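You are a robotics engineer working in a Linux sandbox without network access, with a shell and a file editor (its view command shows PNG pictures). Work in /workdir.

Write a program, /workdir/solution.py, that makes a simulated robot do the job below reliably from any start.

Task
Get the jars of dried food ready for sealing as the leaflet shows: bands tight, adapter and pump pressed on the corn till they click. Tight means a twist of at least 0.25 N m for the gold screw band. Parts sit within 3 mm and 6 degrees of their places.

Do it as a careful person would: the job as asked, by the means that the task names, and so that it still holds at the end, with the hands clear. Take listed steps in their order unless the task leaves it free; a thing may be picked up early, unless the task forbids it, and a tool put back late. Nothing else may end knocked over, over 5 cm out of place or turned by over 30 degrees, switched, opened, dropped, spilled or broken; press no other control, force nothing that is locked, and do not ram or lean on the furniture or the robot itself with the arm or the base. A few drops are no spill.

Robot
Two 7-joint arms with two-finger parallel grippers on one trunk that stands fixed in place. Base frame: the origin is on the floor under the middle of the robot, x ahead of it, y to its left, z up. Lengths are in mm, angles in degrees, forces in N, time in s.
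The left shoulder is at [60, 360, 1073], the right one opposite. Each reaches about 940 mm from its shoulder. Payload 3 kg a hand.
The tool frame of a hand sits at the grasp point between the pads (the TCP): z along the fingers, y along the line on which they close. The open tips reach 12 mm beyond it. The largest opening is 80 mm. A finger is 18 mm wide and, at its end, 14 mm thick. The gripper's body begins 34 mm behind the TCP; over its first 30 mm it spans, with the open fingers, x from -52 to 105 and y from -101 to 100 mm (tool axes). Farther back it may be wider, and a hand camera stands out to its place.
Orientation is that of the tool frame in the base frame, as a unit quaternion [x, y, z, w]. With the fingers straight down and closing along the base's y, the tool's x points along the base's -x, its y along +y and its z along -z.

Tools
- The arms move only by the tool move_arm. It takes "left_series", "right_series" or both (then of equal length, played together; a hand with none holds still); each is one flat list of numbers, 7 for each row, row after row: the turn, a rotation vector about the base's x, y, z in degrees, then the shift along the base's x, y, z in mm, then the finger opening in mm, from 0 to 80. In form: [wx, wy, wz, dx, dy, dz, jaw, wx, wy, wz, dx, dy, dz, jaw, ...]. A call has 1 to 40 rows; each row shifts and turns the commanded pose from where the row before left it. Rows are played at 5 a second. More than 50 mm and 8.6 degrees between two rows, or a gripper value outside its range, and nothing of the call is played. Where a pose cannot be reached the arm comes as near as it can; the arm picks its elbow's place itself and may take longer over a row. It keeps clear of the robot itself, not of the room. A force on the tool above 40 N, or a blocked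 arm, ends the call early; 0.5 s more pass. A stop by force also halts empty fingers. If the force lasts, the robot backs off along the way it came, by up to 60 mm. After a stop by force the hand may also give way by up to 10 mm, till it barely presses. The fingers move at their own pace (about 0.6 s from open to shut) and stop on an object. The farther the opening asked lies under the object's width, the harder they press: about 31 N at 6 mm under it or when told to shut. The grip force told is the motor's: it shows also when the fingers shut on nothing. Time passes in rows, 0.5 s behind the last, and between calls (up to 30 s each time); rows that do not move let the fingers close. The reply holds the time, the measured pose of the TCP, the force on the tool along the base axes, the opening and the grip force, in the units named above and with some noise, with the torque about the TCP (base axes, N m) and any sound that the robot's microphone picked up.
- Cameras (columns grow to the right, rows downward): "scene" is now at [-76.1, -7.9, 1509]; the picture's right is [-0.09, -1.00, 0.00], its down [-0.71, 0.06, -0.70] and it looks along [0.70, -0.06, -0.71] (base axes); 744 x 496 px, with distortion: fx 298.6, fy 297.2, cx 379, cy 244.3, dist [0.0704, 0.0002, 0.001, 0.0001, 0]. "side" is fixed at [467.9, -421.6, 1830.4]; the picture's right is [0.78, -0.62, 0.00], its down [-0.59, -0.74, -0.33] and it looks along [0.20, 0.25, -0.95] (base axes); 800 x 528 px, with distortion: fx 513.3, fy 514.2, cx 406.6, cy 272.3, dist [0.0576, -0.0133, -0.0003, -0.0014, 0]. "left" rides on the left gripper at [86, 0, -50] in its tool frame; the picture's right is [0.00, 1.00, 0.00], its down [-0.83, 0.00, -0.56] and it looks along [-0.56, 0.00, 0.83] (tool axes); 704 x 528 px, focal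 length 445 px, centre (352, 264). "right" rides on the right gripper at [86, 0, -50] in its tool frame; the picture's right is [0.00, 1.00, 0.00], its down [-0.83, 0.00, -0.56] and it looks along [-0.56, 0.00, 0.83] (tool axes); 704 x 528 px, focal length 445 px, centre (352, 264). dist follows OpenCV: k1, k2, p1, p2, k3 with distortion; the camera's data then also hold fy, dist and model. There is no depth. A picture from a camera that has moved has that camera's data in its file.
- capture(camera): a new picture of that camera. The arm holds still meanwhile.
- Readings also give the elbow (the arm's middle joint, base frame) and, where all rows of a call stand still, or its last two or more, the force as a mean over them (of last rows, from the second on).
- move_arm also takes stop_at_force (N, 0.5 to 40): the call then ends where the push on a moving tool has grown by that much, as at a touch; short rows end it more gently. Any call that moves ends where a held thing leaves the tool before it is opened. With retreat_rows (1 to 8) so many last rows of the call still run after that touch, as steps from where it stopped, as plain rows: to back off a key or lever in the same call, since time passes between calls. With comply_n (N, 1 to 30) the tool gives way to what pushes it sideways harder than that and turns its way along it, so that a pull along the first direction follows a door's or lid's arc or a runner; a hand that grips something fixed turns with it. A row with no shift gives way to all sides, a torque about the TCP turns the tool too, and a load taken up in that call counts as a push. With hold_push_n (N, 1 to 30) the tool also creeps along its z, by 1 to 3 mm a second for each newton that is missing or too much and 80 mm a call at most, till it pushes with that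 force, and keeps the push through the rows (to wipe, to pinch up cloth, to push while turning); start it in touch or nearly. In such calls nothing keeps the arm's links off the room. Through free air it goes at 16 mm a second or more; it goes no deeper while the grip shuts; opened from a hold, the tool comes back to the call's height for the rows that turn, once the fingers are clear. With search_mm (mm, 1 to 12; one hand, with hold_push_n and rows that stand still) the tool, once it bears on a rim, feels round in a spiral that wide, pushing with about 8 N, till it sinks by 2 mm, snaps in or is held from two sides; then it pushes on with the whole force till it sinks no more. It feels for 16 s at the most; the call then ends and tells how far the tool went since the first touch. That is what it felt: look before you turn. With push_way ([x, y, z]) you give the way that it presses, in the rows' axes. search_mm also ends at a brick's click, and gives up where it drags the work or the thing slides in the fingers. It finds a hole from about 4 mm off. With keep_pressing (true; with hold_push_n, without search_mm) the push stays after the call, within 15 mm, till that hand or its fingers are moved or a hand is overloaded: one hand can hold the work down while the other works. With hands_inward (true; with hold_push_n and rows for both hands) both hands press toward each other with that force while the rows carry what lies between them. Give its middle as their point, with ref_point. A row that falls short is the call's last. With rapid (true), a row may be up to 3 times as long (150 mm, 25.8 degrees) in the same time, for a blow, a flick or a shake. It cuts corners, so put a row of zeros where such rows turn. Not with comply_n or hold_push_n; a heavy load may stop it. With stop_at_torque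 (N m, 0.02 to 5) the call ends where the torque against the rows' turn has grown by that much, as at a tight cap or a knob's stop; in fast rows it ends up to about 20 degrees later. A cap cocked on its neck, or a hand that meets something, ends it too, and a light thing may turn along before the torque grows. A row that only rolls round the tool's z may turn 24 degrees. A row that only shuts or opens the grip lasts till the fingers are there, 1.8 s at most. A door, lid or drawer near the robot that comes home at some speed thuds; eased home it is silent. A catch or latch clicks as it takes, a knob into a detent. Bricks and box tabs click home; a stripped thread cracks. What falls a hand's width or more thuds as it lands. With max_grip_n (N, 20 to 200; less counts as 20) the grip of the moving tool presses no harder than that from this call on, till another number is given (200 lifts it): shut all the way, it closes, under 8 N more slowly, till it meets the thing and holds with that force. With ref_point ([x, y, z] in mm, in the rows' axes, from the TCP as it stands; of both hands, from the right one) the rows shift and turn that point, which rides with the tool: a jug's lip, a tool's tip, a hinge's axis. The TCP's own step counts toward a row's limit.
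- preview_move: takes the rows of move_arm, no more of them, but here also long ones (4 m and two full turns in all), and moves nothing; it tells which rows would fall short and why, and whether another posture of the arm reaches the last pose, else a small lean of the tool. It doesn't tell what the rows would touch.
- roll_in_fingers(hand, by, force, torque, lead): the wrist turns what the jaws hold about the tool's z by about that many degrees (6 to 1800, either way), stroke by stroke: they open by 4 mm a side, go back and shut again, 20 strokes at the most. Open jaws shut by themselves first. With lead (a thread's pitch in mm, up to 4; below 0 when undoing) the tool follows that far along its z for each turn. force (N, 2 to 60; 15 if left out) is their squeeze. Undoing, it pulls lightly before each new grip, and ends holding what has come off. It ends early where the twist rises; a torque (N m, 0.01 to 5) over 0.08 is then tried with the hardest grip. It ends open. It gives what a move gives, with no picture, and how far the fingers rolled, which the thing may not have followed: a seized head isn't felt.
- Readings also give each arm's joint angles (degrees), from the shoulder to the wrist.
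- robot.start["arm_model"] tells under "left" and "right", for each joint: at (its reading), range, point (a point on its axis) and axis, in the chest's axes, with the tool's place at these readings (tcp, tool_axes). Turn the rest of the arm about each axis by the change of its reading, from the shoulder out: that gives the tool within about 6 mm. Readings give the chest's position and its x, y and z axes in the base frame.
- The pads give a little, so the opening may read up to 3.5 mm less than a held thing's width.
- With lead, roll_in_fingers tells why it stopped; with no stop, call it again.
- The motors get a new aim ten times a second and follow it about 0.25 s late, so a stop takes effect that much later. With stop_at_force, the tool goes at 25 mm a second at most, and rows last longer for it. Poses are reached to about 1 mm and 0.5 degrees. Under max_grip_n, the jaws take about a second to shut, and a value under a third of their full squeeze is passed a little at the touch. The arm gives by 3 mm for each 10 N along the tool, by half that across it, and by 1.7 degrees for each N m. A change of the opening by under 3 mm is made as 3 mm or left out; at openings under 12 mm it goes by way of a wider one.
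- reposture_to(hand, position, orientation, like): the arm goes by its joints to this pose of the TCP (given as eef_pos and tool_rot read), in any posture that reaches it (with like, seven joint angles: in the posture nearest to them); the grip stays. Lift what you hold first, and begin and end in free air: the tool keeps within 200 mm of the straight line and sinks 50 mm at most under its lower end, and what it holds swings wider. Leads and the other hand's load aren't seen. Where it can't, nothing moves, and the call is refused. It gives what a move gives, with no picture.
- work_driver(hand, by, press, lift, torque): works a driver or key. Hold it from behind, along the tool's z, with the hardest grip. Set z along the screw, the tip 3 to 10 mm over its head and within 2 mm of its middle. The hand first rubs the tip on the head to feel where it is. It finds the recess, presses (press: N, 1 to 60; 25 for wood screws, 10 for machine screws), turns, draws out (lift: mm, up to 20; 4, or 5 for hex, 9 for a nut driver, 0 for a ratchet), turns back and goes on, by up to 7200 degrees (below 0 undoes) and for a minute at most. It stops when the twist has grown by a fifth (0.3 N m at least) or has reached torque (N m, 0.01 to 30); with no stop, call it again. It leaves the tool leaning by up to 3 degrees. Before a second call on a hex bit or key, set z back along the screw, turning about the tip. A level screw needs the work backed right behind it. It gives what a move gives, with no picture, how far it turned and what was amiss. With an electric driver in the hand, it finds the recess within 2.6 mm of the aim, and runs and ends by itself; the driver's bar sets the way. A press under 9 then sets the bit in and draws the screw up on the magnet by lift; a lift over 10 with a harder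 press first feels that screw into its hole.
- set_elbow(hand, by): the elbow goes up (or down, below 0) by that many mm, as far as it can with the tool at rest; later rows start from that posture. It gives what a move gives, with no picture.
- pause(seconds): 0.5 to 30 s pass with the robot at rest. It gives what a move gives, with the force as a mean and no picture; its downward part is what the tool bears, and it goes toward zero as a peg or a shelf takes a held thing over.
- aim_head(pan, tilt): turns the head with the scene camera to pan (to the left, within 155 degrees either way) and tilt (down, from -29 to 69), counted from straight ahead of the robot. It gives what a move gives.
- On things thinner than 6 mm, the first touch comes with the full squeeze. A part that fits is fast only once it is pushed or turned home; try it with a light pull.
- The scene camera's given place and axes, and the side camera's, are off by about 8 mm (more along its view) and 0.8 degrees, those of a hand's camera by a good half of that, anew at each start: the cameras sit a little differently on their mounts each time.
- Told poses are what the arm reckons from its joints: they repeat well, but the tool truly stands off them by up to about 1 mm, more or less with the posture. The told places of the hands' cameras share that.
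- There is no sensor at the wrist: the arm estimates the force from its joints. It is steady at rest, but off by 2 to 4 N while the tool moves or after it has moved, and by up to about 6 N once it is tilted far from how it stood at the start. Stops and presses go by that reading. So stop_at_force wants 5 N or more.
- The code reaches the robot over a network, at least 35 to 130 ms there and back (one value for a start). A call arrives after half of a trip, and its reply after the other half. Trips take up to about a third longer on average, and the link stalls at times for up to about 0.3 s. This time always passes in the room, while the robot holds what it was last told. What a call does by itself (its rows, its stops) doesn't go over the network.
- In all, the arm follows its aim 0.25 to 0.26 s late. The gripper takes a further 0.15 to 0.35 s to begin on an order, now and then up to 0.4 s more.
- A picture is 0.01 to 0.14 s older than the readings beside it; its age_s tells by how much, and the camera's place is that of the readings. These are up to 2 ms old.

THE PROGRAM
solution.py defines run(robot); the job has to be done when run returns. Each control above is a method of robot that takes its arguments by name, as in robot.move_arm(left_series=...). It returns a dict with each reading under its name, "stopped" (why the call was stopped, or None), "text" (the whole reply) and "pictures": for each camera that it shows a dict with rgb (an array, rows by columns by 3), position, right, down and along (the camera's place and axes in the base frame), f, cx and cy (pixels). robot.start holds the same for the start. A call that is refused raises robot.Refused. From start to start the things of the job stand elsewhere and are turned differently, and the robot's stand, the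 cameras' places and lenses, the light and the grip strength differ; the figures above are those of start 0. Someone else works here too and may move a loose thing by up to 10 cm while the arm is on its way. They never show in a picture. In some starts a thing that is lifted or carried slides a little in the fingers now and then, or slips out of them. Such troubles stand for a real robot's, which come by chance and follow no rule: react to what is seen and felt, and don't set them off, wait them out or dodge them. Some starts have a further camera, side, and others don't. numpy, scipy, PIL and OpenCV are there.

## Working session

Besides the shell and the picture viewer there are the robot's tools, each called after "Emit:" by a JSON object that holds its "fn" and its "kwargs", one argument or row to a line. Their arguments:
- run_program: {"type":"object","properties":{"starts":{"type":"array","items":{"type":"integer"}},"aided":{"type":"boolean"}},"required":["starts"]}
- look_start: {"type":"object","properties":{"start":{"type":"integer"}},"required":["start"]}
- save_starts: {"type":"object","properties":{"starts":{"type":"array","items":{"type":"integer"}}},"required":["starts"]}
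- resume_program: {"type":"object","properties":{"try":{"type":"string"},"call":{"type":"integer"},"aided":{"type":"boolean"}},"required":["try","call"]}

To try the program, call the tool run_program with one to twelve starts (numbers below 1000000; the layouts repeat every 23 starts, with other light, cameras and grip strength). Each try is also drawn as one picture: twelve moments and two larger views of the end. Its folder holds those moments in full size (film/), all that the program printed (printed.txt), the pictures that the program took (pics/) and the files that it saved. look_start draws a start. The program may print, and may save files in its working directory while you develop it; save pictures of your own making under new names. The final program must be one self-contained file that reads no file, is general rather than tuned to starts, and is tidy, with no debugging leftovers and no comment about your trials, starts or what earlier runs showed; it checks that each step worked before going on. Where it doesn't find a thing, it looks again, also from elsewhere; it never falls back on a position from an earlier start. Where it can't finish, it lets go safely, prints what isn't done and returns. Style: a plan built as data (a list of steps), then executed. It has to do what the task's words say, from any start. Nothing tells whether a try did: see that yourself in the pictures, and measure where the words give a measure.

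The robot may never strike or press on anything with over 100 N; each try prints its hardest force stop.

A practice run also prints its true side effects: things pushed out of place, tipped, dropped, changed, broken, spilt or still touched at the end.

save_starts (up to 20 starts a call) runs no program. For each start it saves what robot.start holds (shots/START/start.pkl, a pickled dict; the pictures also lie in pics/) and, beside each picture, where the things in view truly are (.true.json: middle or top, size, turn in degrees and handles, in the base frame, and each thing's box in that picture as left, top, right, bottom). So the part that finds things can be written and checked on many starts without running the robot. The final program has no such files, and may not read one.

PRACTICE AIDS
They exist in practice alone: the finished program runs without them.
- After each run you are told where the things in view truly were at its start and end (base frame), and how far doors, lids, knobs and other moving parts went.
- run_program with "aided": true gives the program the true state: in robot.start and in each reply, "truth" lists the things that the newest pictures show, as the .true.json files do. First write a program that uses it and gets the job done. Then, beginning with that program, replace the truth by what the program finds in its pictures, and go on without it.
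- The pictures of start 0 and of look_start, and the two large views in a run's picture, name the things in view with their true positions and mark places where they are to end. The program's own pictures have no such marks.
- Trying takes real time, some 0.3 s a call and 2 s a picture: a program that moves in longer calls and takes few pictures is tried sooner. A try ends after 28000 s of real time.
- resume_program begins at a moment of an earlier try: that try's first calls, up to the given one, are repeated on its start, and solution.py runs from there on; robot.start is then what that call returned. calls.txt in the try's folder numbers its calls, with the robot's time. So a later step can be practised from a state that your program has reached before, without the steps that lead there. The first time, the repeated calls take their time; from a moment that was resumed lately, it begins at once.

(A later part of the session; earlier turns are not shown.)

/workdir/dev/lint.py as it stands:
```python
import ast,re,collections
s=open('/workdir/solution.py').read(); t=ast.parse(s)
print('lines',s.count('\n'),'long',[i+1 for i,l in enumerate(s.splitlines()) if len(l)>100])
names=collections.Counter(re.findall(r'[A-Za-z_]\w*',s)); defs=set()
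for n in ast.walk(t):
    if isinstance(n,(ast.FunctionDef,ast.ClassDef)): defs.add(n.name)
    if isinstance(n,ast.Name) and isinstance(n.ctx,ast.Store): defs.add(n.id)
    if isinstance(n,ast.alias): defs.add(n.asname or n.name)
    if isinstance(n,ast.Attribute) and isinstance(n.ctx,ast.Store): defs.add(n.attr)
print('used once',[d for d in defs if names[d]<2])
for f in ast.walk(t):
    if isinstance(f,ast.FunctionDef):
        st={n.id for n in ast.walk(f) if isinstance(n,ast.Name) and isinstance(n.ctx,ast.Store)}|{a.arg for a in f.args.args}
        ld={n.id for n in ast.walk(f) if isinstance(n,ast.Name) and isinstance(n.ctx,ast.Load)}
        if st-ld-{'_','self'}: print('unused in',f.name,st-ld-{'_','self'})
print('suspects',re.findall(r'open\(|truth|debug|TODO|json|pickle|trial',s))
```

```bash
cd /workdir && for s in 22 18 6 1 9 14; do echo "=== $s"; grep -E "DROP at|   loose|TRUE|RESULT" runs/098_start$s/log.txt | cut -c1-170; done
```

```text
=== 22
   DROP at [ 732.8 -465.5  884.2] 6 25
   loose lid [ 620.9 -374.   757.9] tilt 0.0@118 e1.05 c0.97 err [-0.1 -0.  -0.1]
   loose lid [ 725.9 -366.7  757.9] tilt 0.0@36 e1.08 c0.83 err [ 1.9 -0.7 -0.1]
   loose lid [ 628.  -473.7  757.9] tilt 0.0@149 e1.06 c0.95 err [ 0.  -0.7 -0.1]
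   loose lid [ 730.1 -433.3  752.1] tilt 12.1@119 e0.87 c0.77 err [-0.9 -3.3 -0.9]
   TRUE [([621.0, -374.0, 758.0], 0), ([628.0, -473.0, 758.0], 0), ([724.0, -366.0, 758.0], 0), ([731.0, -430.0, 753.0], 16)]
   DROP at [ 629.5 -473.7  824.5] 3 26
   loose lid [ 621.2 -373.7  757.9] tilt 0.0@124 e1.06 c0.98 err [ 0.2  0.3 -0.1]
   loose lid [ 725.6 -366.9  757.9] tilt 0.0@37 e1.09 c0.82 err [ 1.6 -0.9 -0.1]
   loose lid [ 633.5 -474.5  757.9] tilt 0.0@-36 e1.11 c0.96 err [ 0.5 -1.5 -0.1]
   loose lid [ 731.3 -431.3  754. ] tilt 16.9@80 e0.97 c0.75 err [ 0.3 -1.3  1. ]
   TRUE [([621.0, -374.0, 758.0], 0), ([633.0, -473.0, 758.0], 0), ([724.0, -366.0, 758.0], 0), ([731.0, -430.0, 753.0], 16)]
   DROP at [ 667.3 -348.3  905.1] 13 21
   loose lid [ 721.3 -360.4  757.9] tilt 0.0@96 e1.06 c0.88 err [ 1.3 -0.4 -0.1]
   loose lid [ 729.4 -432.8  752.1] tilt 12.3@117 e0.87 c0.68 err [-1.6 -2.8 -0.9]
   loose lid [ 634.8 -354.9  757.9] tilt 0.0@40 e0.85 c0.92 err [-1.2 -1.9  2.9]
   loose lid [ 669.5 -310.4  741.5] tilt 0.0@81 e0.77 c0.92 err [-3.5 -2.4 -9.5]
   TRUE [([636.0, -353.0, 755.0], 20), ([673.0, -308.0, 751.0], 18), ([720.0, -360.0, 758.0], 0), ([731.0, -430.0, 753.0], 16)]
   RESULT peas 4 True
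   RESULT corn 3 True
   RESULT carrots 2 True
   RESULT beets 1 True
=== 18
   DROP at [ 744.6 -374.1  884.1] 6 25
   loose lid [ 744.5 -276.6  757.9] tilt 0.0@52 e1.10 c0.90 err [ 0.5 -0.6 -0.1]
   loose lid [ 641.3 -374.9  757.9] tilt 0.0@-2 e1.11 c0.98 err [ 0.3  0.1 -0.1]
   loose lid [ 641.3 -274.7  757.9] tilt 0.0@80 e1.05 c0.93 err [ 0.3  0.3 -0.1]
   TRUE [([641.0, -275.0, 758.0], 0), ([641.0, -375.0, 758.0], 0), ([744.0, -276.0, 758.0], 0), ([720.0, -339.0, 752.0], 168)]
   DROP at [ 643.8 -262.8  904.9] 12 19
   loose lid [ 744.4 -276.6  757.9] tilt 0.0@35 e1.08 c0.90 err [ 0.4 -0.6 -0.1]
   TRUE [([650.0, -258.0, 758.0], 24), ([663.0, -215.0, 759.0], 175), ([744.0, -276.0, 758.0], 0), ([720.0, -339.0, 752.0], 168)]
   DROP at [ 743.3 -275.2  864.2] 5 19
   loose lid [ 743.  -277.1  757.9] tilt 0.0@53 e1.08 c0.90 err [ 0.  -0.1 -0.1]
   TRUE [([650.0, -258.0, 758.0], 24), ([663.0, -215.0, 759.0], 175), ([743.0, -277.0, 758.0], 0), ([720.0, -339.0, 752.0], 168)]
   RESULT peas 1 True
   RESULT corn 0 0
   RESULT carrots 0 0
   RESULT beets 0 0
=== 6
   DROP at [ 643.1 -136.4  907.8] 16 25
   loose lid [ 540.7 -325.9  757.9] tilt 0.0@150 e1.06 c0.95 err [-0.3 -0.9 -0.1]
   loose lid [ 541.6 -226.1  757.9] tilt 0.0@121 e1.07 c0.95 err [ 0.6 -1.1 -0.1]
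   loose lid [ 645.9 -227.1  757.9] tilt 0.0@98 e1.06 c0.93 err [ 0.9 -1.1 -0.1]
   TRUE [([541.0, -225.0, 758.0], 0), ([541.0, -325.0, 758.0], 0), ([645.0, -226.0, 758.0], 0), ([700.0, -190.0, 757.0], 173)]
   DROP at [ 641.5 -171.5  901. ] 9 14
   loose lid [ 541.1 -326.2  757.9] tilt 0.0@141 e1.07 c0.96 err [ 0.1 -1.2 -0.1]
   loose lid [ 541.6 -226.1  757.9] tilt 0.0@114 e1.07 c0.96 err [ 0.6 -1.1 -0.1]
   loose lid [ 641.5 -175.6  757.9] tilt 0.0@132 e1.10 c0.69 err [ 2.5 -2.6  4.9]
   TRUE [([541.0, -225.0, 758.0], 0), ([541.0, -325.0, 758.0], 0), ([639.0, -173.0, 753.0], 11), ([700.0, -191.0, 750.0], 172)]
   DROP at [ 655.1 -123.5  909.9] 18 27
   loose lid [ 541.6 -226.1  757.9] tilt 0.0@114 e1.03 c0.95 err [ 0.6 -1.1 -0.1]
   loose lid [ 683.4 -163.6  753.5] tilt 0.0@-105 e1.01 c0.69 err [ 1.4 -0.6 -5.5]
   TRUE [([541.0, -225.0, 758.0], 0), ([682.0, -163.0, 759.0], 9), ([639.0, -173.0, 753.0], 11), ([700.0, -192.0, 750.0], 172)]
   RESULT peas 2 True
   RESULT corn 1 False
   RESULT carrots 1 False
   RESULT beets 1 False
=== 1
   DROP at [ 622.4 -247.8  911.1] 18 26
   loose lid [ 676.8 -376.6  757.9] tilt 0.0@18 e1.08 c0.91 err [ 0.8 -0.6 -0.1]
   loose lid [ 571.5 -377.5  757.9] tilt 0.0@99 e1.09 c0.93 err [-0.5 -0.5 -0.1]
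   loose lid [ 572.7 -477.6  757.9] tilt 0.0@152 e1.11 c0.97 err [-0.3 -0.6 -0.1]
   TRUE [([572.0, -377.0, 758.0], 0), ([573.0, -477.0, 758.0], 0), ([676.0, -376.0, 758.0], 0), ([627.0, -230.0, 792.0], 77)]
   DROP at [ 579.5 -400.4  896.9] 10 20
   loose lid [ 676.6 -376.3  757.9] tilt 0.0@15 e1.08 c0.92 err [ 0.6 -0.3 -0.1]
   loose lid [ 578.4 -367.4  757.9] tilt 0.0@-75 e1.08 c0.87 err [-0.6  0.6 -3.1]
   TRUE [([572.0, -377.0, 758.0], 0), ([579.0, -368.0, 761.0], 0), ([676.0, -376.0, 758.0], 0), ([627.0, -230.0, 792.0], 77)]
   DROP at [ 684.1 -280.2  899.1] 11 21
   loose lid [ 578.7 -367.4  757.9] tilt 0.0@-66 e1.05 c0.86 err [-0.3  0.6 -3.1]
   TRUE [([572.0, -377.0, 758.0], 0), ([579.0, -368.0, 761.0], 0), ([683.0, -296.0, 757.0], 172), ([627.0, -230.0, 792.0], 77)]
   RESULT peas 1 False
   RESULT corn 0 0
   RESULT carrots 0 0
   RESULT beets 0 0
=== 9
   DROP at [ 677.8 -254.3  886.3] 7 26
   loose lid [ 573.2 -176.5  757.9] tilt 0.0@97 e0.99 c0.94 err [-0.8  0.5 -0.1]
   loose lid [ 576.8 -276.8  757.9] tilt 0.0@150 e1.02 c0.96 err [-1.2  0.2 -0.1]
   loose lid [ 670.8 -240.8  753.8] tilt 16.3@101 e1.03 c0.84 err [-0.2  0.2  0.8]
   loose lid [ 686.2 -149.   745.9] tilt 0.0@-113 e0.73 c0.95 err [  2.2   3.  -11.1]
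   TRUE [([574.0, -177.0, 758.0], 0), ([578.0, -277.0, 758.0], 0), ([684.0, -152.0, 757.0], 10), ([671.0, -241.0, 753.0], 16)]
   DROP at [ 583.9 -164.4  903.4] 12 20
   loose lid [ 670.7 -241.   753.8] tilt 17.1@105 e1.08 c0.84 err [-0.3  0.   0.8]
   loose lid [ 684.2 -152.1  756.7] tilt 13.6@83 e1.03 c0.49 err [ 0.2 -1.1 -0.3]
   TRUE [([607.0, -132.0, 754.0], 165), ([620.0, -117.0, 754.0], 165), ([684.0, -151.0, 757.0], 10), ([671.0, -241.0, 753.0], 16)]
   RESULT peas 2 True
   RESULT corn 1 False
   RESULT carrots 1 True
   RESULT beets 0 0
=== 14
   DROP at [ 700.4 -364.9  884.2] 6 25
   loose lid [ 594.8 -266.5  757.9] tilt 0.0@73 e1.11 c0.88 err [-0.2 -0.5 -0.1]
   loose lid [ 699.1 -265.2  757.9] tilt 0.0@54 e1.07 c0.84 err [ 0.1 -0.2 -0.1]
   loose lid [ 596.1 -366.7  757.9] tilt 0.0@-18 e1.11 c0.89 err [ 0.1 -0.7 -0.1]
   loose lid [ 704.  -331.2  753.6] tilt 17.2@79 e0.99 c0.86 err [ 0.  -0.2  0.6]
   TRUE [([595.0, -266.0, 758.0], 0), ([596.0, -366.0, 758.0], 0), ([699.0, -265.0, 758.0], 0), ([704.0, -331.0, 753.0], 16)]
   DROP at [ 634.5 -117.8  915. ] 19 25
   loose lid [ 698.4 -265.3  757.9] tilt 0.0@134 e1.04 c0.95 err [-0.6 -0.3 -0.1]
   loose lid [ 594.7 -266.5  757.9] tilt 0.0@73 e1.11 c0.84 err [-0.3 -0.5 -0.1]
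   loose lid [ 701.1 -334.3  745.9] tilt 0.0@-121 e0.83 c0.79 err [-2.9 -3.3 -7.1]
   TRUE [([595.0, -266.0, 758.0], 0), ([525.0, -135.0, 742.0], 180), ([699.0, -265.0, 758.0], 0), ([704.0, -331.0, 753.0], 16)]
   DROP at [ 699.4 -265.5  864.2] 5 15
   loose lid [ 697.4 -264.5  757.9] tilt 0.0@132 e1.05 c0.97 err [-0.6 -0.5 -0.1]
   loose lid [ 594.7 -266.6  757.9] tilt 0.0@72 e1.11 c0.88 err [-0.3 -0.6 -0.1]
   loose lid [ 703.8 -331.1  757.9] tilt 0.0@72 e1.01 c0.94 err [-0.2 -0.1  4.9]
   TRUE [([595.0, -266.0, 758.0], 0), ([525.0, -135.0, 742.0], 180), ([698.0, -264.0, 758.0], 0), ([704.0, -331.0, 753.0], 16)]
   RESULT peas 3 True
   RESULT corn 2 False
   RESULT carrots 2 True
   RESULT beets 1 False
```

```bash
cd /workdir && awk '/== finish corn/{f=1} f' runs/098_start9/log.txt | grep -v -E "LOOK|tray|survey|holder|ring" | cut -c1-150 | head -70
```

```text
== finish corn (call 245)
 #246 632s r move10 [583.7 -20.  932.5] F [-3 -1  1] Tz 0.01 w 80.0 j3 24 ey -291 
   sight lid [580.9 -23.6 857.2] tilt 0.0@67 e0.70 c0.63  moved [-2.3 -3.6 -0. ]
   sight lid [580.9 -23.6 857.2] tilt 0.0@37 e0.67 c0.60  moved [-2.3 -3.6  0. ]
 #249 634s r move5 [581.5 -23.1 932.3] F [ 0 -2  1] Tz 0.13 w 80.0 j3 20 ey -287 
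   sight lid [582.3 -23.7 857.2] tilt 0.0@-26 e0.67 c0.59  moved [ 1.4 -0.2  0. ]
 #251 638s r move15 stop_at_force=8 [582.7 -23.6 867.2] F [-2  0  2] Tz -0.05 w 80.0 j3 18 ey -277 
 #252 640s r move2 max_grip_n=20 [581.6 -22.7 870.1] F [-1 -1  1] Tz -0.05 w 36.3 j3 19 ey -278 row 1 (right): the held thing left the tool; t
 #253 641s r move2 max_grip_n=20 [581.2 -22.4 870.1] F [-3  0  4] Tz 0.05 w 9.9 j3 19 ey -277 
 #254 642s r move2 max_grip_n=20 [580.5 -21.6 870. ] F [-4  0  4] Tz 0.15 w 8.7 j3 19 ey -278 
 #255 644s r move2 [580.7 -21.7 869.6] F [-1 -2  0] Tz 0.02 w 79.6 j3 19 ey -278 
   !! TROUBLE the jaws shut to 9 mm instead of 66 mm
 #256 648s r move15 [ 655.8   19.9 1052.3] F [ 0 -2 -1] Tz -0.12 w 79.6 j3 24 ey -254 
   sight lid [600.6  92.9 857.2] tilt 0.0@128 e1.01 c0.97 err [-0.4 -0.1  0.2] moved [ 1.3  0.2 -0. ]
   sight lid [586.  -20.8 857.2] tilt 0.0@169 e0.77 c0.63  moved [ 2.7 -0.1 -0. ]
   sight carrots [714.6  75.9 808. ] tilt 0.0@104 e1.08 c0.50 err [ 0.6 -0.1  0. ] moved [ 1.9 -0.8  0. ]
   sight beets [697.2 -38.9 808. ] tilt 0.0@-62 e1.19 c1.00 err [ 0.2 -0.9  0. ] moved [ 0.4 -2.2  0. ]
 #258 653s r move19 [ 530.4 -414.3 1040.7] F [-1 -1  0] Tz 0.19 w 79.6 j3 4 ey -358 
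 #259 658s l move20 [ 730.8  229.7 1039. ] F [-1  0 -3] Tz -0.01 w 80.0 j3 18 ey 358 
 #261 662s l move17 [ 642.4  323.3 1040.5] F [ 0  0 -2] Tz -0.01 w 80.0 j3 27 ey 381 
 #263 666s l move17 [ 742.9  404.4 1041.2] F [ 1  0 -1] Tz 0.02 w 80.0 j3 34 ey 421 
 #265 668s l move7 [ 612.1  326.3 1033.4] F [ 1  1 -1] Tz -0.10 w 80.0 j3 38 ey 354 
 #267 680s l move1 [ 612.2  326.3 1033.3] F [ 1  1 -2] Tz -0.20 w 80.0 j3 38 ey 354 
 #268 682s l repo0 [ 529.9  467.6 1040.1] F [ 0  0 -2] Tz -0.14 w 80.0 j3 0 ey 367 
 #269 684s l move3 [ 530.1  467.2 1040. ] F [ 0  0 -2] Tz -0.11 w 80.0 j3 0 ey 367 
 #270 688s r move20 [ 725.1 -173.9 1039.9] F [-2 -3  0] Tz 0.02 w 79.6 j3 8 ey -324 
 #272 692s r move17 [ 642.  -275.4 1040.6] F [ 0 -2  1] Tz 0.02 w 79.6 j3 15 ey -354 
 #274 696s r move17 [ 750.5 -348.  1040.3] F [-2 -2  2] Tz 0.12 w 79.6 j3 23 ey -386 
 #276 699s r move7 [ 612.3 -271.8 1033.3] F [-1 -1  2] Tz -0.01 w 79.6 j3 26 ey -342 
 #278 713s r move14 [ 529.2 -413.6 1040.3] F [0 0 0] Tz 0.00 w 79.6 j3 13 ey -348 
 #279 718s l move20 [ 731.7  229.2 1039.3] F [ 0  1 -2] Tz 0.05 w 80.0 j3 5 ey 337 
 #281 722s l move17 [ 641.3  323.3 1039.6] F [ 0  0 -1] Tz 0.10 w 80.0 j3 11 ey 362 
 #283 726s l move17 [ 744.   403.9 1039.2] F [ 2  0 -2] Tz -0.07 w 80.0 j3 16 ey 391 
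 #285 728s l move7 [ 611.7  326.1 1033.9] F [0 0 0] Tz -0.11 w 80.0 j3 19 ey 347 
 #287 731s l move8 [ 604.6  134.8 1034. ] F [ 1  1 -2] Tz 0.07 w 80.0 j3 27 ey 315 
 #289 733s l move9 [ 828.1  132.  1033.9] F [ 1  0 -2] Tz 0.00 w 80.0 j3 27 ey 308 
 #291 736s l move11 [ 821.8  396.3 1034.3] F [ 0  0 -1] Tz -0.04 w 80.0 j3 15 ey 374 
 #293 739s l move9 [ 599.9  437.2 1033.7] F [ 1  0 -1] Tz 0.00 w 80.0 j3 16 ey 366 
 #295 761s l move13 [ 530.6  468.1 1040.4] F [ 0  0 -2] Tz -0.11 w 80.0 j3 9 ey 359 
 #296 766s r move20 [ 723.8 -176.2 1039.9] F [-2 -1  1] Tz -0.06 w 79.6 j3 18 ey -341 
 #298 770s r move16 [ 642.6 -274.9 1040.8] F [-1 -2  0] Tz 0.09 w 79.6 j3 29 ey -371 
 #300 774s r move17 [ 750.3 -349.1 1040.4] F [-3 -2  1] Tz 0.13 w 79.6 j3 33 ey -404 
 #302 776s r move7 [ 611.7 -271.3 1033.5] F [-2 -2  2] Tz 0.13 w 79.6 j3 38 ey -348 
 #304 778s r move8 [ 604.7  -80.3 1033.6] F [-1 -3  0] Tz 0.25 w 79.6 j3 46 ey -322 
 #306 779s r move1 [ 604.7  -80.7 1033.7] F [-1 -3  0] Tz 0.25 w 79.6 j3 46 ey -322 
 #307 781s r repo0 [ 529.8 -412.9 1039.7] F [-2 -1  2] Tz 0.09 w 79.6 j3 0 ey -362 
 #308 782s r move3 [ 529.8 -412.8 1039.7] F [-2 -1  0] Tz 0.10 w 79.6 j3 0 ey -362 
 #309 788s r move22 [ 827.7  -75.  1033.8] F [-1 -3 -1] Tz 0.30 w 79.6 j3 13 ey -272 
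 #311 791s r move14 [ 822.5 -341.5 1034.4] F [-3  0 -1] Tz 0.20 w 79.6 j3 0 ey -326 
 #313 794s r move9 [ 599.1 -381.8 1033.9] F [-1 -2  2] Tz 0.11 w 79.6 j3 -2 ey -352 
 #315 816s r move13 [583.7 -20.2 934.1] F [-2 -3 -1] Tz -0.17 w 79.6 j3 12 ey -272 
   sight lid [580.2 -24.2 857.2] tilt 0.0@19 e0.68 c0.60  moved [-4.4 -3.1  0. ]
 #317 818s r move8 [579.8 -24.9 931.8] F [-1 -1  0] Tz 0.01 w 79.6 j3 6 ey -265 
   sight lid [580.2 -23.7 857.2] tilt 0.0@38 e0.69 c0.51  moved [-0.   0.5 -0. ]
 #319 822s r move15 stop_at_force=8 [580.2 -23.4 866.9] F [ 0 -3  2] Tz 0.07 w 79.6 j3 3 ey -247 
 #320 824s r move2 max_grip_n=20 [580.2 -23.7 867.1] F [ 0 -2  2] Tz 0.01 w 64.8 j3 3 ey -247 
 #321 825s r move2 max_grip_n=20 [580.2 -23.6 867.1] F [ 0 -2  3] Tz 0.02 w 64.8 j3 3 ey -247 
 #322 826s r move13 [579.7 -22.9 890.3] F [-3 -1  0] Tz 0.04 w 55.5 j3 5 ey -255 row 3 (right): the held thing left the tool; t
   !! TROUBLE the lid slipped out of the fingers
 #323 827s r move2 [579.9 -22.9 890.2] F [-3 -2  0] Tz 0.02 w 70.1 j3 5 ey -255 
 #324 831s r move17 [ 656.3   20.8 1052.9] F [-2 -2  1] Tz 0.22 w 70.1 j3 11 ey -238 
   sight lid [600.8  93.1 857.2] tilt 0.0@125 e1.02 c0.96 err [-0.2  0.1  0.2] moved [ 1.6  0.4 -0. ]
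   sight corn [583.4 -20.3 808. ] tilt 0.0@71 e0.93 c0.80 err [ 1.4 -0.3 -0. ] moved [ 0.1  0.4 -0. ]
   sight carrots [714.6  76.1 808. ] tilt 0.0@-167 e1.06 c0.50 err [ 0.6  0.1 -0. ] moved [ 1.9 -0.7 -0. ]
   sight beets [697.3 -38.7 808. ] tilt 0.0@-51 e1.18 c1.00 err [ 0.3 -0.7 -0. ] moved [ 0.5 -2.  -0. ]
 #326 837s r move19 [ 530.1 -413.  1040.9] F [-1  0  0] Tz 0.06 w 70.1 j3 -7 ey -371 
 #327 842s l move20 [ 731.4  229.9 1040.4] F [ 1  0 -1] Tz -0.18 w 80.0 j3 13 ey 350 
 #329 846s l move17 [ 641.8  323.1 1041.3] F [ 0  0 -2] Tz 0.03 w 80.0 j3 19 ey 371 
 #331 850s l move17 [ 742.2  404.3 1041. ] F [ 1  1 -3] Tz -0.10 w 80.0 j3 28 ey 409 
 #333 852s l move7 [ 611.4  326.  1033.6] F [ 1  2 -2] Tz -0.28 w 80.0 j3 31 ey 351 
```

```bash
cd /workdir; cp dev/final_097.py solution.py; wc solution.py; python dev/lint.py; grep -n "def find_on" -A45 dev/bak097/p3.py; grep -n "def is_on" -A25 dev/bak097/p4.py
```

```text
 1881  9989 85796 solution.py
lines 1881 long []
used once []
suspects []
370:    def is_on(self, kind, food):
371-        """Whether an earlier attempt has left this part on the stack. Where there seem to be too
372-        many or too few of its kind, it may have fallen off or on, and a look decides."""
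373-        stack, surplus = self.scene.stacks[food], self.census()[kind] - PARTS[kind]
374-        if any(arm.load for arm in self.arms):
375-            return False
376-        if stack[-1].kind == kind:
377-            if surplus > 0 and not self.find_on(kind, food):
378-                stack.pop()
379-        elif surplus < 0 and kind not in PRESS_FITS and self.find_on(kind, food):
380-            stack.append(self.scene.place(kind, food))
381-        return stack[-1].kind == kind
382-
383-    # -- the leaflet's steps
384-
385-    def stand_jar(self, food):
386-        arm = self.right
387-        if not self.is_on(food, food):
388-            arm, pose = self.bring(food, food)
389-            arm.probe(pose.shifted(-3 * UP), 3 + 0.75 * HOLDS[food].entry, 1.5)
390-            self.leave(arm, food, OPEN)
391-        self.find_seat(self.look_down(arm, food), food)
392-
393-    def lay_absorber(self, food):
394-        """The fingers do not fit into a jar beside an absorber. So they let go of it at the rim,
395-        and then draw it to the middle under their tips."""
```

```bash
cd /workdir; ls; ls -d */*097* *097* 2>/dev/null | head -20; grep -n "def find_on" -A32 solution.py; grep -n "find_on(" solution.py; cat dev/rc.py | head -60
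```

```text
dev
pics
runs
shots
solution.py
start0
dev/bak097
dev/ends_097.png
dev/final_097.py
runs/097_start159
runs/097_start160
runs/097_start161
runs/097_start162
runs/097_start163
runs/097_start164
runs/097_start165
runs/097_start166
runs/097_start167
runs/097_start168
runs/097_start169
runs/097_start170
1605:    def find_on(self, kind, food):
1606-        """A part on a stack, as a close look from one side or another shows it; else None."""
1607-        arm, place = self.handier_arm(food), self.scene.place(kind, food)
1608-
1609-        def shown_in(view):
1610-            if kind in ("band", "adapter"):
1611-                return sight_collar(view, place)
1612-            return sight(view, place, 13) or sight(view, place, 26)
1613-
1614-        part = shown_in(self.look_down(arm, food))
1615-        if part:
1616-            return part
1617-        roll = arm.wrist(arm.aim)[1]
1618-        roll -= np.copysign(120, roll)
1619-        self.go(arm, arm.pointing(self.scene.seat(food).top, HOVER + 10, roll))
1620-        return shown_in(arm.look())
1621-
1622-    def is_on(self, kind, food):
1623-        """Whether an earlier attempt has left this part on the stack. Where there seem to be too
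1624-        many or too few of its kind, it may have fallen off or on, and a look decides."""
1625-        stack, surplus = self.scene.stacks[food], self.census()[kind] - PARTS[kind]
1626-        if any(arm.load for arm in self.arms):
1627-            return False
1628-        if stack[-1].kind == kind:
1629-            if surplus > 0 and not self.find_on(kind, food):
1630-                stack.pop()
1631-        elif surplus < 0 and kind not in PRESS_FITS and self.find_on(kind, food):
1632-            stack.append(self.scene.place(kind, food))
1633-        return stack[-1].kind == kind
1634-
1635-    # -- the leaflet's steps
1636-
1637-    def stand_jar(self, food):
1605:    def find_on(self, kind, food):
1629:            if surplus > 0 and not self.find_on(kind, food):
1631:        elif surplus < 0 and kind not in PRESS_FITS and self.find_on(kind, food):
1688:                lid = self.find_on("lid", food)
1695:        lid, arm = self.find_on("lid", food), self.handier_arm(food)
1728:            band, place = self.find_on("band", food), scene.place("band", food)
1808:            part = self.find_on(kind, food) or place
"""recalibrates from the pictures of a final run"""
exec(open('/workdir/dev/lk.py').read())
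def recal(run):
    P=f'/workdir/runs/{run}/pics/'; out={}
    fs=sorted(glob.glob(P+'*t.png'),key=lambda f:int(os.path.basename(f).split('_')[0])); fs=[f for f in fs if not os.path.basename(f).startswith('000')]
    R=[f for f in fs if 'right' in f]; L=[f for f in fs if 'left' in f]
    p=pic(R[0]); holder=find_holder(View(p,np.zeros(6),colour_cast([p])))[0]
    for name,F in (('right',R[1:7]),('left',L[:6])):
        ps=[pic(f) for f in F]; cast=colour_cast(ps)
        mount,holder,n,e=calibrate([View(p,np.zeros(6),cast) for p in ps],holder); out[name]=(mount,cast); print(name,mount,n,e)
    return lambda n: View(pic(P+n+'.png'),*out[n.split('_')[1]])
```

```bash
cd /workdir; sed -n '/^class Job/,$p' solution.py | sed -n '1,330p'
```

```text
class Job:
    """The robot at the table: one method for each kind of step."""

    def __init__(self, robot):
        self.left, self.right = self.arms = Arm(robot, "left"), Arm(robot, "right")
        self.scene = Scene()
        self.tray_homes = {}
        self.vantage = 0    # grows as a step keeps failing: close looks then come from elsewhere

    # -- getting about

    def park(self, arm):
        middle = self.scene.holder.middle[1] if self.scene.holder else -70
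        home = arm.upright(np.array([530, middle + 440 * arm.side, TABLE + 300]))
        if np.linalg.norm(arm.pose.position - home.position) < 30:
            return
        if not arm.needs_unrolling():
            arm.travel(home, self.scene.ceiling())
        if arm.needs_unrolling():
            arm.unroll(home, self.scene.ceiling())

    def go(self, arm, goal):
        """Takes an arm to a pose, with the other one out of its way."""
        self.park(self.left if arm is self.right else self.right)
        if abs(arm.joints[2]) > 45 and not arm.load:
            self.park(arm)
        arm.travel(goal, self.scene.ceiling())

    def look_at(self, arm, target, distance):
        self.go(arm, arm.viewpoint(target, distance))
        return arm.look()

    # -- getting to know the table

    def find_holder(self):
        for x, y in ((720, -60), (650, -220), (650, 120), (850, -60)):
            holder, match = find_holder(self.look_at(self.right, np.array([x, y, TABLE]), 400))
            if match > 0.45:
                self.scene.set_holder(holder)
                return
        raise Trouble("the holder is not to be seen")

    def calibrate(self, name):
        """Finds out how a hand's camera sits, by rolling the hand over a ring."""
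        arm = getattr(self, name)
        rings = [ring_of(self.scene.holder, food).at(18.5) for food in FOODS]
        ring = min(rings, key=lambda top: apart(top, arm.shoulder))
        stations = [(ring, 110, roll) for roll in (-120, 0, 120)]
        stations += [(np.mean(rings, axis=0), 200, roll) for roll in (120, 0, -120)]
        views = []
        for station in stations:
            self.go(arm, arm.pointing(*station))
            views.append(arm.look())
        arm.cast = colour_cast([view.picture for view in views])
        mount, holder, count, error = calibrate(views, self.scene.holder)
        if count < 8 or error > 0.8:
            raise Trouble("the rings do not fit together")
        arm.mount = mount
        self.scene.set_holder(holder)

    def survey(self, arm, thorough):
        """Looks over an arm's half of the table for its tray and the loose parts."""
        scene = self.scene
        middle = scene.holder.middle[1]

        def spot(x, y):
            return np.array([x, middle + arm.side * y, TABLE])

        ahead = bearing(spot(730, 290) - arm.shoulder)
        poses = [watching(spot(730, 290), 400, attitude(ahead + yaw * arm.side, -10))
                 for yaw in (95, 0, -95)]
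        spots = [(610, 290)] + thorough * [(600, 100), (820, 100), (820, 360), (600, 400)]
        views = []
        for pose in poses + [arm.viewpoint(spot(x, y), 380) for x, y in spots]:
            self.go(arm, pose)
            views.append(arm.look())
        for view in views:
            view.hide(*(thing.skin() for thing in scene.placed()))

        def half(step, z):
            across = middle + 320 * arm.side + np.arange(-340, 340, step)
            return grid(np.arange(400, 1060, step), across, z)

        def on_this_side(thing):
            return (thing.middle[1] - middle) * arm.side > 0

        tray, match = find_tray(views, half(2, TABLE + TRAY_RIM))
        if match > 0.45:
            scene.trays = [other for other in scene.trays if not on_this_side(other)] + [tray]
        if not any(map(on_this_side, scene.trays)):
            raise Trouble(f"the {arm.name} tray is not to be seen")
        scene.loose = [thing for thing in scene.loose if not on_this_side(thing)]
        floors = scene.floor(half(5, 0).reshape(-1, 3))
        for thing in filter(on_this_side, find_parts(views, (*HOLDS, "stand"), floors)):
            scene.note(thing)

    def locate_holder(self, arm):
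        """Measures the holder's pose anew."""
        scene = self.scene
        middle = scene.holder.middle
        for x, y in ((0, 0), (-70, 60), (40, -60)):
            view = self.look_at(arm, middle + [x, y * arm.side, 0], 380)
            guess = find_holder(view)[0]
            seats = {food: sight(view, scene.seat(food).over(ring_of(guess, food).foot))
                     for food in FOODS}
            seats = {food: seat for food, seat in seats.items() if seat}
            if len(seats) > 2:
                scene.set_holder(holder_under(seats))
                return
        raise Trouble("the holder is not to be seen")

    def census(self):
        held = [arm.load for arm in self.arms if arm.load]
        return Counter(thing.kind for thing in self.scene.loose + self.scene.placed() + held)

    def take_stock(self):
        """Looks for the loose parts with the hands that are free; harder if some are missing.
        Where there seem to be too many of a kind, the indistinct ones do not count."""
        for thorough in (False, True):
            for arm in self.arms:
                if not arm.load:
                    self.survey(arm, thorough)
            surplus = (self.census() - PARTS).keys() & PARTS
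            self.scene.loose = [thing for thing in self.scene.loose
                                if thing.edges > 0.85 or thing.kind not in surplus]
            missing = PARTS - self.census()
            if not missing:
                return
        print("Not to be seen: " + ", ".join(missing.elements()))

    def recover(self):
        """After a trouble: lets go of what is not to be carried, and finds everything anew."""
        for arm in self.arms:
            if not arm.load and arm.jaw == 0:
                arm.set_jaws(min(arm.width + 15, OPEN))
        if len(self.scene.trays) == 2:
            self.locate_holder(self.left if self.right.load else self.right)
            self.take_stock()

    def draw_holder_near(self):
        """Pinches the walls of the two nearest rings together and slides the holder, if need be."""
        arm, scene = self.right, self.scene
        shift = plan_pull(scene, *self.arms)
        if np.linalg.norm(shift) < 12:
            return

        def pinch(first, second):
            return arm.across((first.at(16) + second.at(16)) / 2, second.foot - first.foot)

        rings = sorted((ring_of(scene.holder, food) for food in FOODS), key=lambda r: r.foot[0])[:2]
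        arm.jaw = 64
        self.go(arm, pinch(*rings).backed(1.5 * HOVER))
        view = arm.look()
        rings = [sight(view, ring) for ring in rings]
        if not all(rings):
            raise Trouble("the holder is no longer where it was")
        arm.grip(pinch(*rings), 41.5)
        arm.move(arm.aim.shifted(shift), stride=10)
        arm.release(64)
        self.locate_holder(arm)

    # -- fetching

    def take(self, grasp):
        if not grasp.arm:
            raise Trouble("there is no way to take the part")
        arm, hold = grasp.arm, HOLDS[grasp.thing.kind]
        arm.jaw = hold.opening
        self.go(arm, grasp.pose.backed(HOVER + 20 * self.vantage))
        thing, load = sight(arm.look(), grasp.thing), grasp.pose.holding(grasp.thing)
        try:
            if not thing:
                raise Trouble(f"the {load.kind} is not to be seen where it was")
            arm.grip(pose_for(load, thing, grasp.pose.rotation), hold.width, hold.squeeze)
        except Trouble:
            self.scene.snags.append(fingertips(grasp.pose, hold.opening))
            raise
        arm.load = load
        self.scene.loose = [other for other in self.scene.loose if other is not grasp.thing]
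        return arm

    def choose(self, kind, food):
        """A grasp of a part for a stack. If need be, things are first moved to make it possible."""
        scene = self.scene
        for limit in 2 * [AWKWARD] + 5 * [np.inf]:
            things = [thing for thing in scene.loose if thing.kind == kind]
            if not things:
                raise Trouble(f"no {kind} is to be seen")
            grasp = plan_grasp(scene, self.arms, things, scene.place(kind, food))
            if grasp.cost < limit:
                return grasp
            if not (self.relay(things[0], food) or grasp.arm or self.roll_near(kind)):
                break
        raise Trouble(f"the {kind} is out of reach")

    def roll_near(self, kind):
        """Rolls a part that lies too far off nearer, till the fingers can get well round it.
        Tells whether anything was moved."""
        for strokes in range(8):
            if not any(self.rake(thing) for thing in self.scene.loose if thing.kind == kind):
                break
        return strokes > 0

    def rake(self, pump):
        """Makes one stroke at a lying pump, if that brings it nearer and leaves room for a finger.
        A tray that is in the way is drawn back first."""
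        arm = min(self.arms, key=lambda arm: apart(arm.shoulder, pump.foot))
        way = np.cross(pump.axis, UP)
        gain = way @ unit(at_height(arm.shoulder - pump.middle, 0))
        if pump.kind != "pump" or abs(gain) < 0.3 or arm.slack(arm.upright(pump.middle)) > -25:
            return False
        way = unit(gain * way)
        tray = self.scene.tray_near(arm.shoulder)
        if tray.distance(pump.middle + 150 * way) < 0 < tray.distance(pump.middle):
            if arm not in self.tray_homes:
                self.tray_homes[arm] = tray.middle
                lengthwise = heading((tray.yaw + 45) % 90 - 45)
                self.slide_tray(arm, tray.middle - max(tray.middle[0] - 620, 60) * lengthwise)
                return True
            if tray.distance(pump.middle) < 2 * RAKE + 2:
                return False
        plan = plan_rake(self.scene, arm, pump, way)
        if not plan:
            return False
        hook, arm.jaw = plan
        self.go(arm, hook.shifted(14 * UP))
        arm.feel(5, hook)
        drawn = arm.aim.shifted(RAKE * way)
        arm.feel(15, drawn, drawn.backed(15))
        arm.release(OPEN)
        self.survey(arm, False)
        return True

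    def slide_tray(self, arm, goal):
        """Drags the tray on an arm's side to a place, under the fingertips."""
        for _ in range(5):
            middle = self.scene.tray_near(arm.shoulder).middle
            if apart(middle, goal) < 15:
                return
            touch = arm.upright(at_height(middle, TABLE + TRAY + 12))
            arm.jaw = 50
            self.go(arm, touch.backed(25))
            arm.feel(6, touch.backed(-2))
            arm.push(12, [arm.aim] * 3 + arm.path(arm.aim, arm.aim.shifted(goal - middle), 5))
            arm.release(OPEN)
            self.survey(arm, False)
        raise Trouble("the tray does not slide")

    def return_trays(self):
        for arm, home in self.tray_homes.items():
            self.stand_back()
            self.slide_tray(arm, home)

    def relay(self, thing, food):
        """Moves a part that lies awkwardly to a free spot, or else a part that is in its way."""
        for part in sorted(self.scene.loose, key=lambda part: apart(part.middle, thing.middle)):
            if part.kind in HOLDS and apart(part.middle, thing.middle) < 150:
                grasp, spot = plan_relay(self.scene, self.arms, part, food)
                if grasp.arm:
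                    self.take(grasp)
                    self.set_aside(grasp.arm, [spot])
                    return True
        return False

    def fetch(self, kind, food):
        """Gets a part into a hand that can set it on a stack. Returns that hand's plan."""
        if not any(arm.load for arm in self.arms):
            self.take(self.choose(kind, food))
        site = Site(self.scene, self.scene.place(kind, food))
        plan = cheapest(site.approach(arm, arm.load) for arm in self.arms
                        if arm.load and arm.load.kind == kind)
        if not plan.arm:
            self.stand_back()
            raise Trouble(f"the {kind} could not be seated as it was held")
        return plan

    def set_aside(self, arm, spots):
        """Sets a load down at one of these spots; from a little higher if the fingers need that."""
        for rise in (0, 5, 10):
            plan = cheapest(Site(self.scene, spot.over(spot.foot, rise)).approach(arm, arm.load)
                            for spot in spots)
            if plan.arm:
                self.go(arm, plan.pose.shifted(15 * UP))
                arm.feel(6, plan.pose.shifted(-(2 + rise) * UP))
                self.scene.loose.append(plan.thing.over(plan.thing.foot, -rise))
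                arm.release(HOLDS[plan.thing.kind].opening)
                return
        raise Trouble(f"there is no room to set the {arm.load.kind} down")

    def bring(self, kind, food):
        """Brings a part to just over its seat. Returns the arm and the tool's pose at the end."""
        hold = HOLDS[kind]
        plan = self.fetch(kind, food)
        arm = plan.arm
        aside = max((peeking(plan.pose, kind, by) for by in (60, -60)), key=arm.slack)
        for peek in (peeking(plan.pose, kind), aside):
            self.go(arm, peek)
            view = arm.look()
            arm.find_load(view)
            if sight(view, self.scene.seat(food)):
                break
        self.find_seat(view, food)
        pose = pose_for(arm.load, self.scene.place(kind, food), plan.pose.rotation)
        arm.move(pose.shifted(hold.peek[1] * UP), pose.shifted((hold.entry + 6) * UP), stride=25)
        self.left.clicks = self.right.clicks = 0
        return arm, pose

    def clicked(self):
        """Whether there has been a click since the last part was brought."""
        return any(arm.clicks for arm in self.arms)

    def leave(self, arm, food, opening):
        self.scene.stacks[food].append(self.scene.place(arm.load.kind, food))
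        arm.release(opening)

    # -- looking at a stack

    def handier_arm(self, food):
        """The right arm, unless it is too short to work upright on a stack, or the left one is
        there already and can do it."""
        top = self.scene.place("lid", food).at(HOVER + 25)
        left, right = (arm.slack(arm.upright(top)) for arm in self.arms)
        is_there = left > 10 and apart(self.left.pose.position, top) < 60
        return self.left if is_there or right < min(left, 0) else self.right

    def look_down(self, arm, food):
        top = self.scene.seat(food).top
        if np.linalg.norm(arm.pose.to_tool(top) - HOVER * UP) > 35 or arm.jaw < 30:
            arm.jaw = OPEN
            self.go(arm, arm.pointing(top, HOVER + 10, 40 * self.vantage * (-1) ** self.vantage))
```

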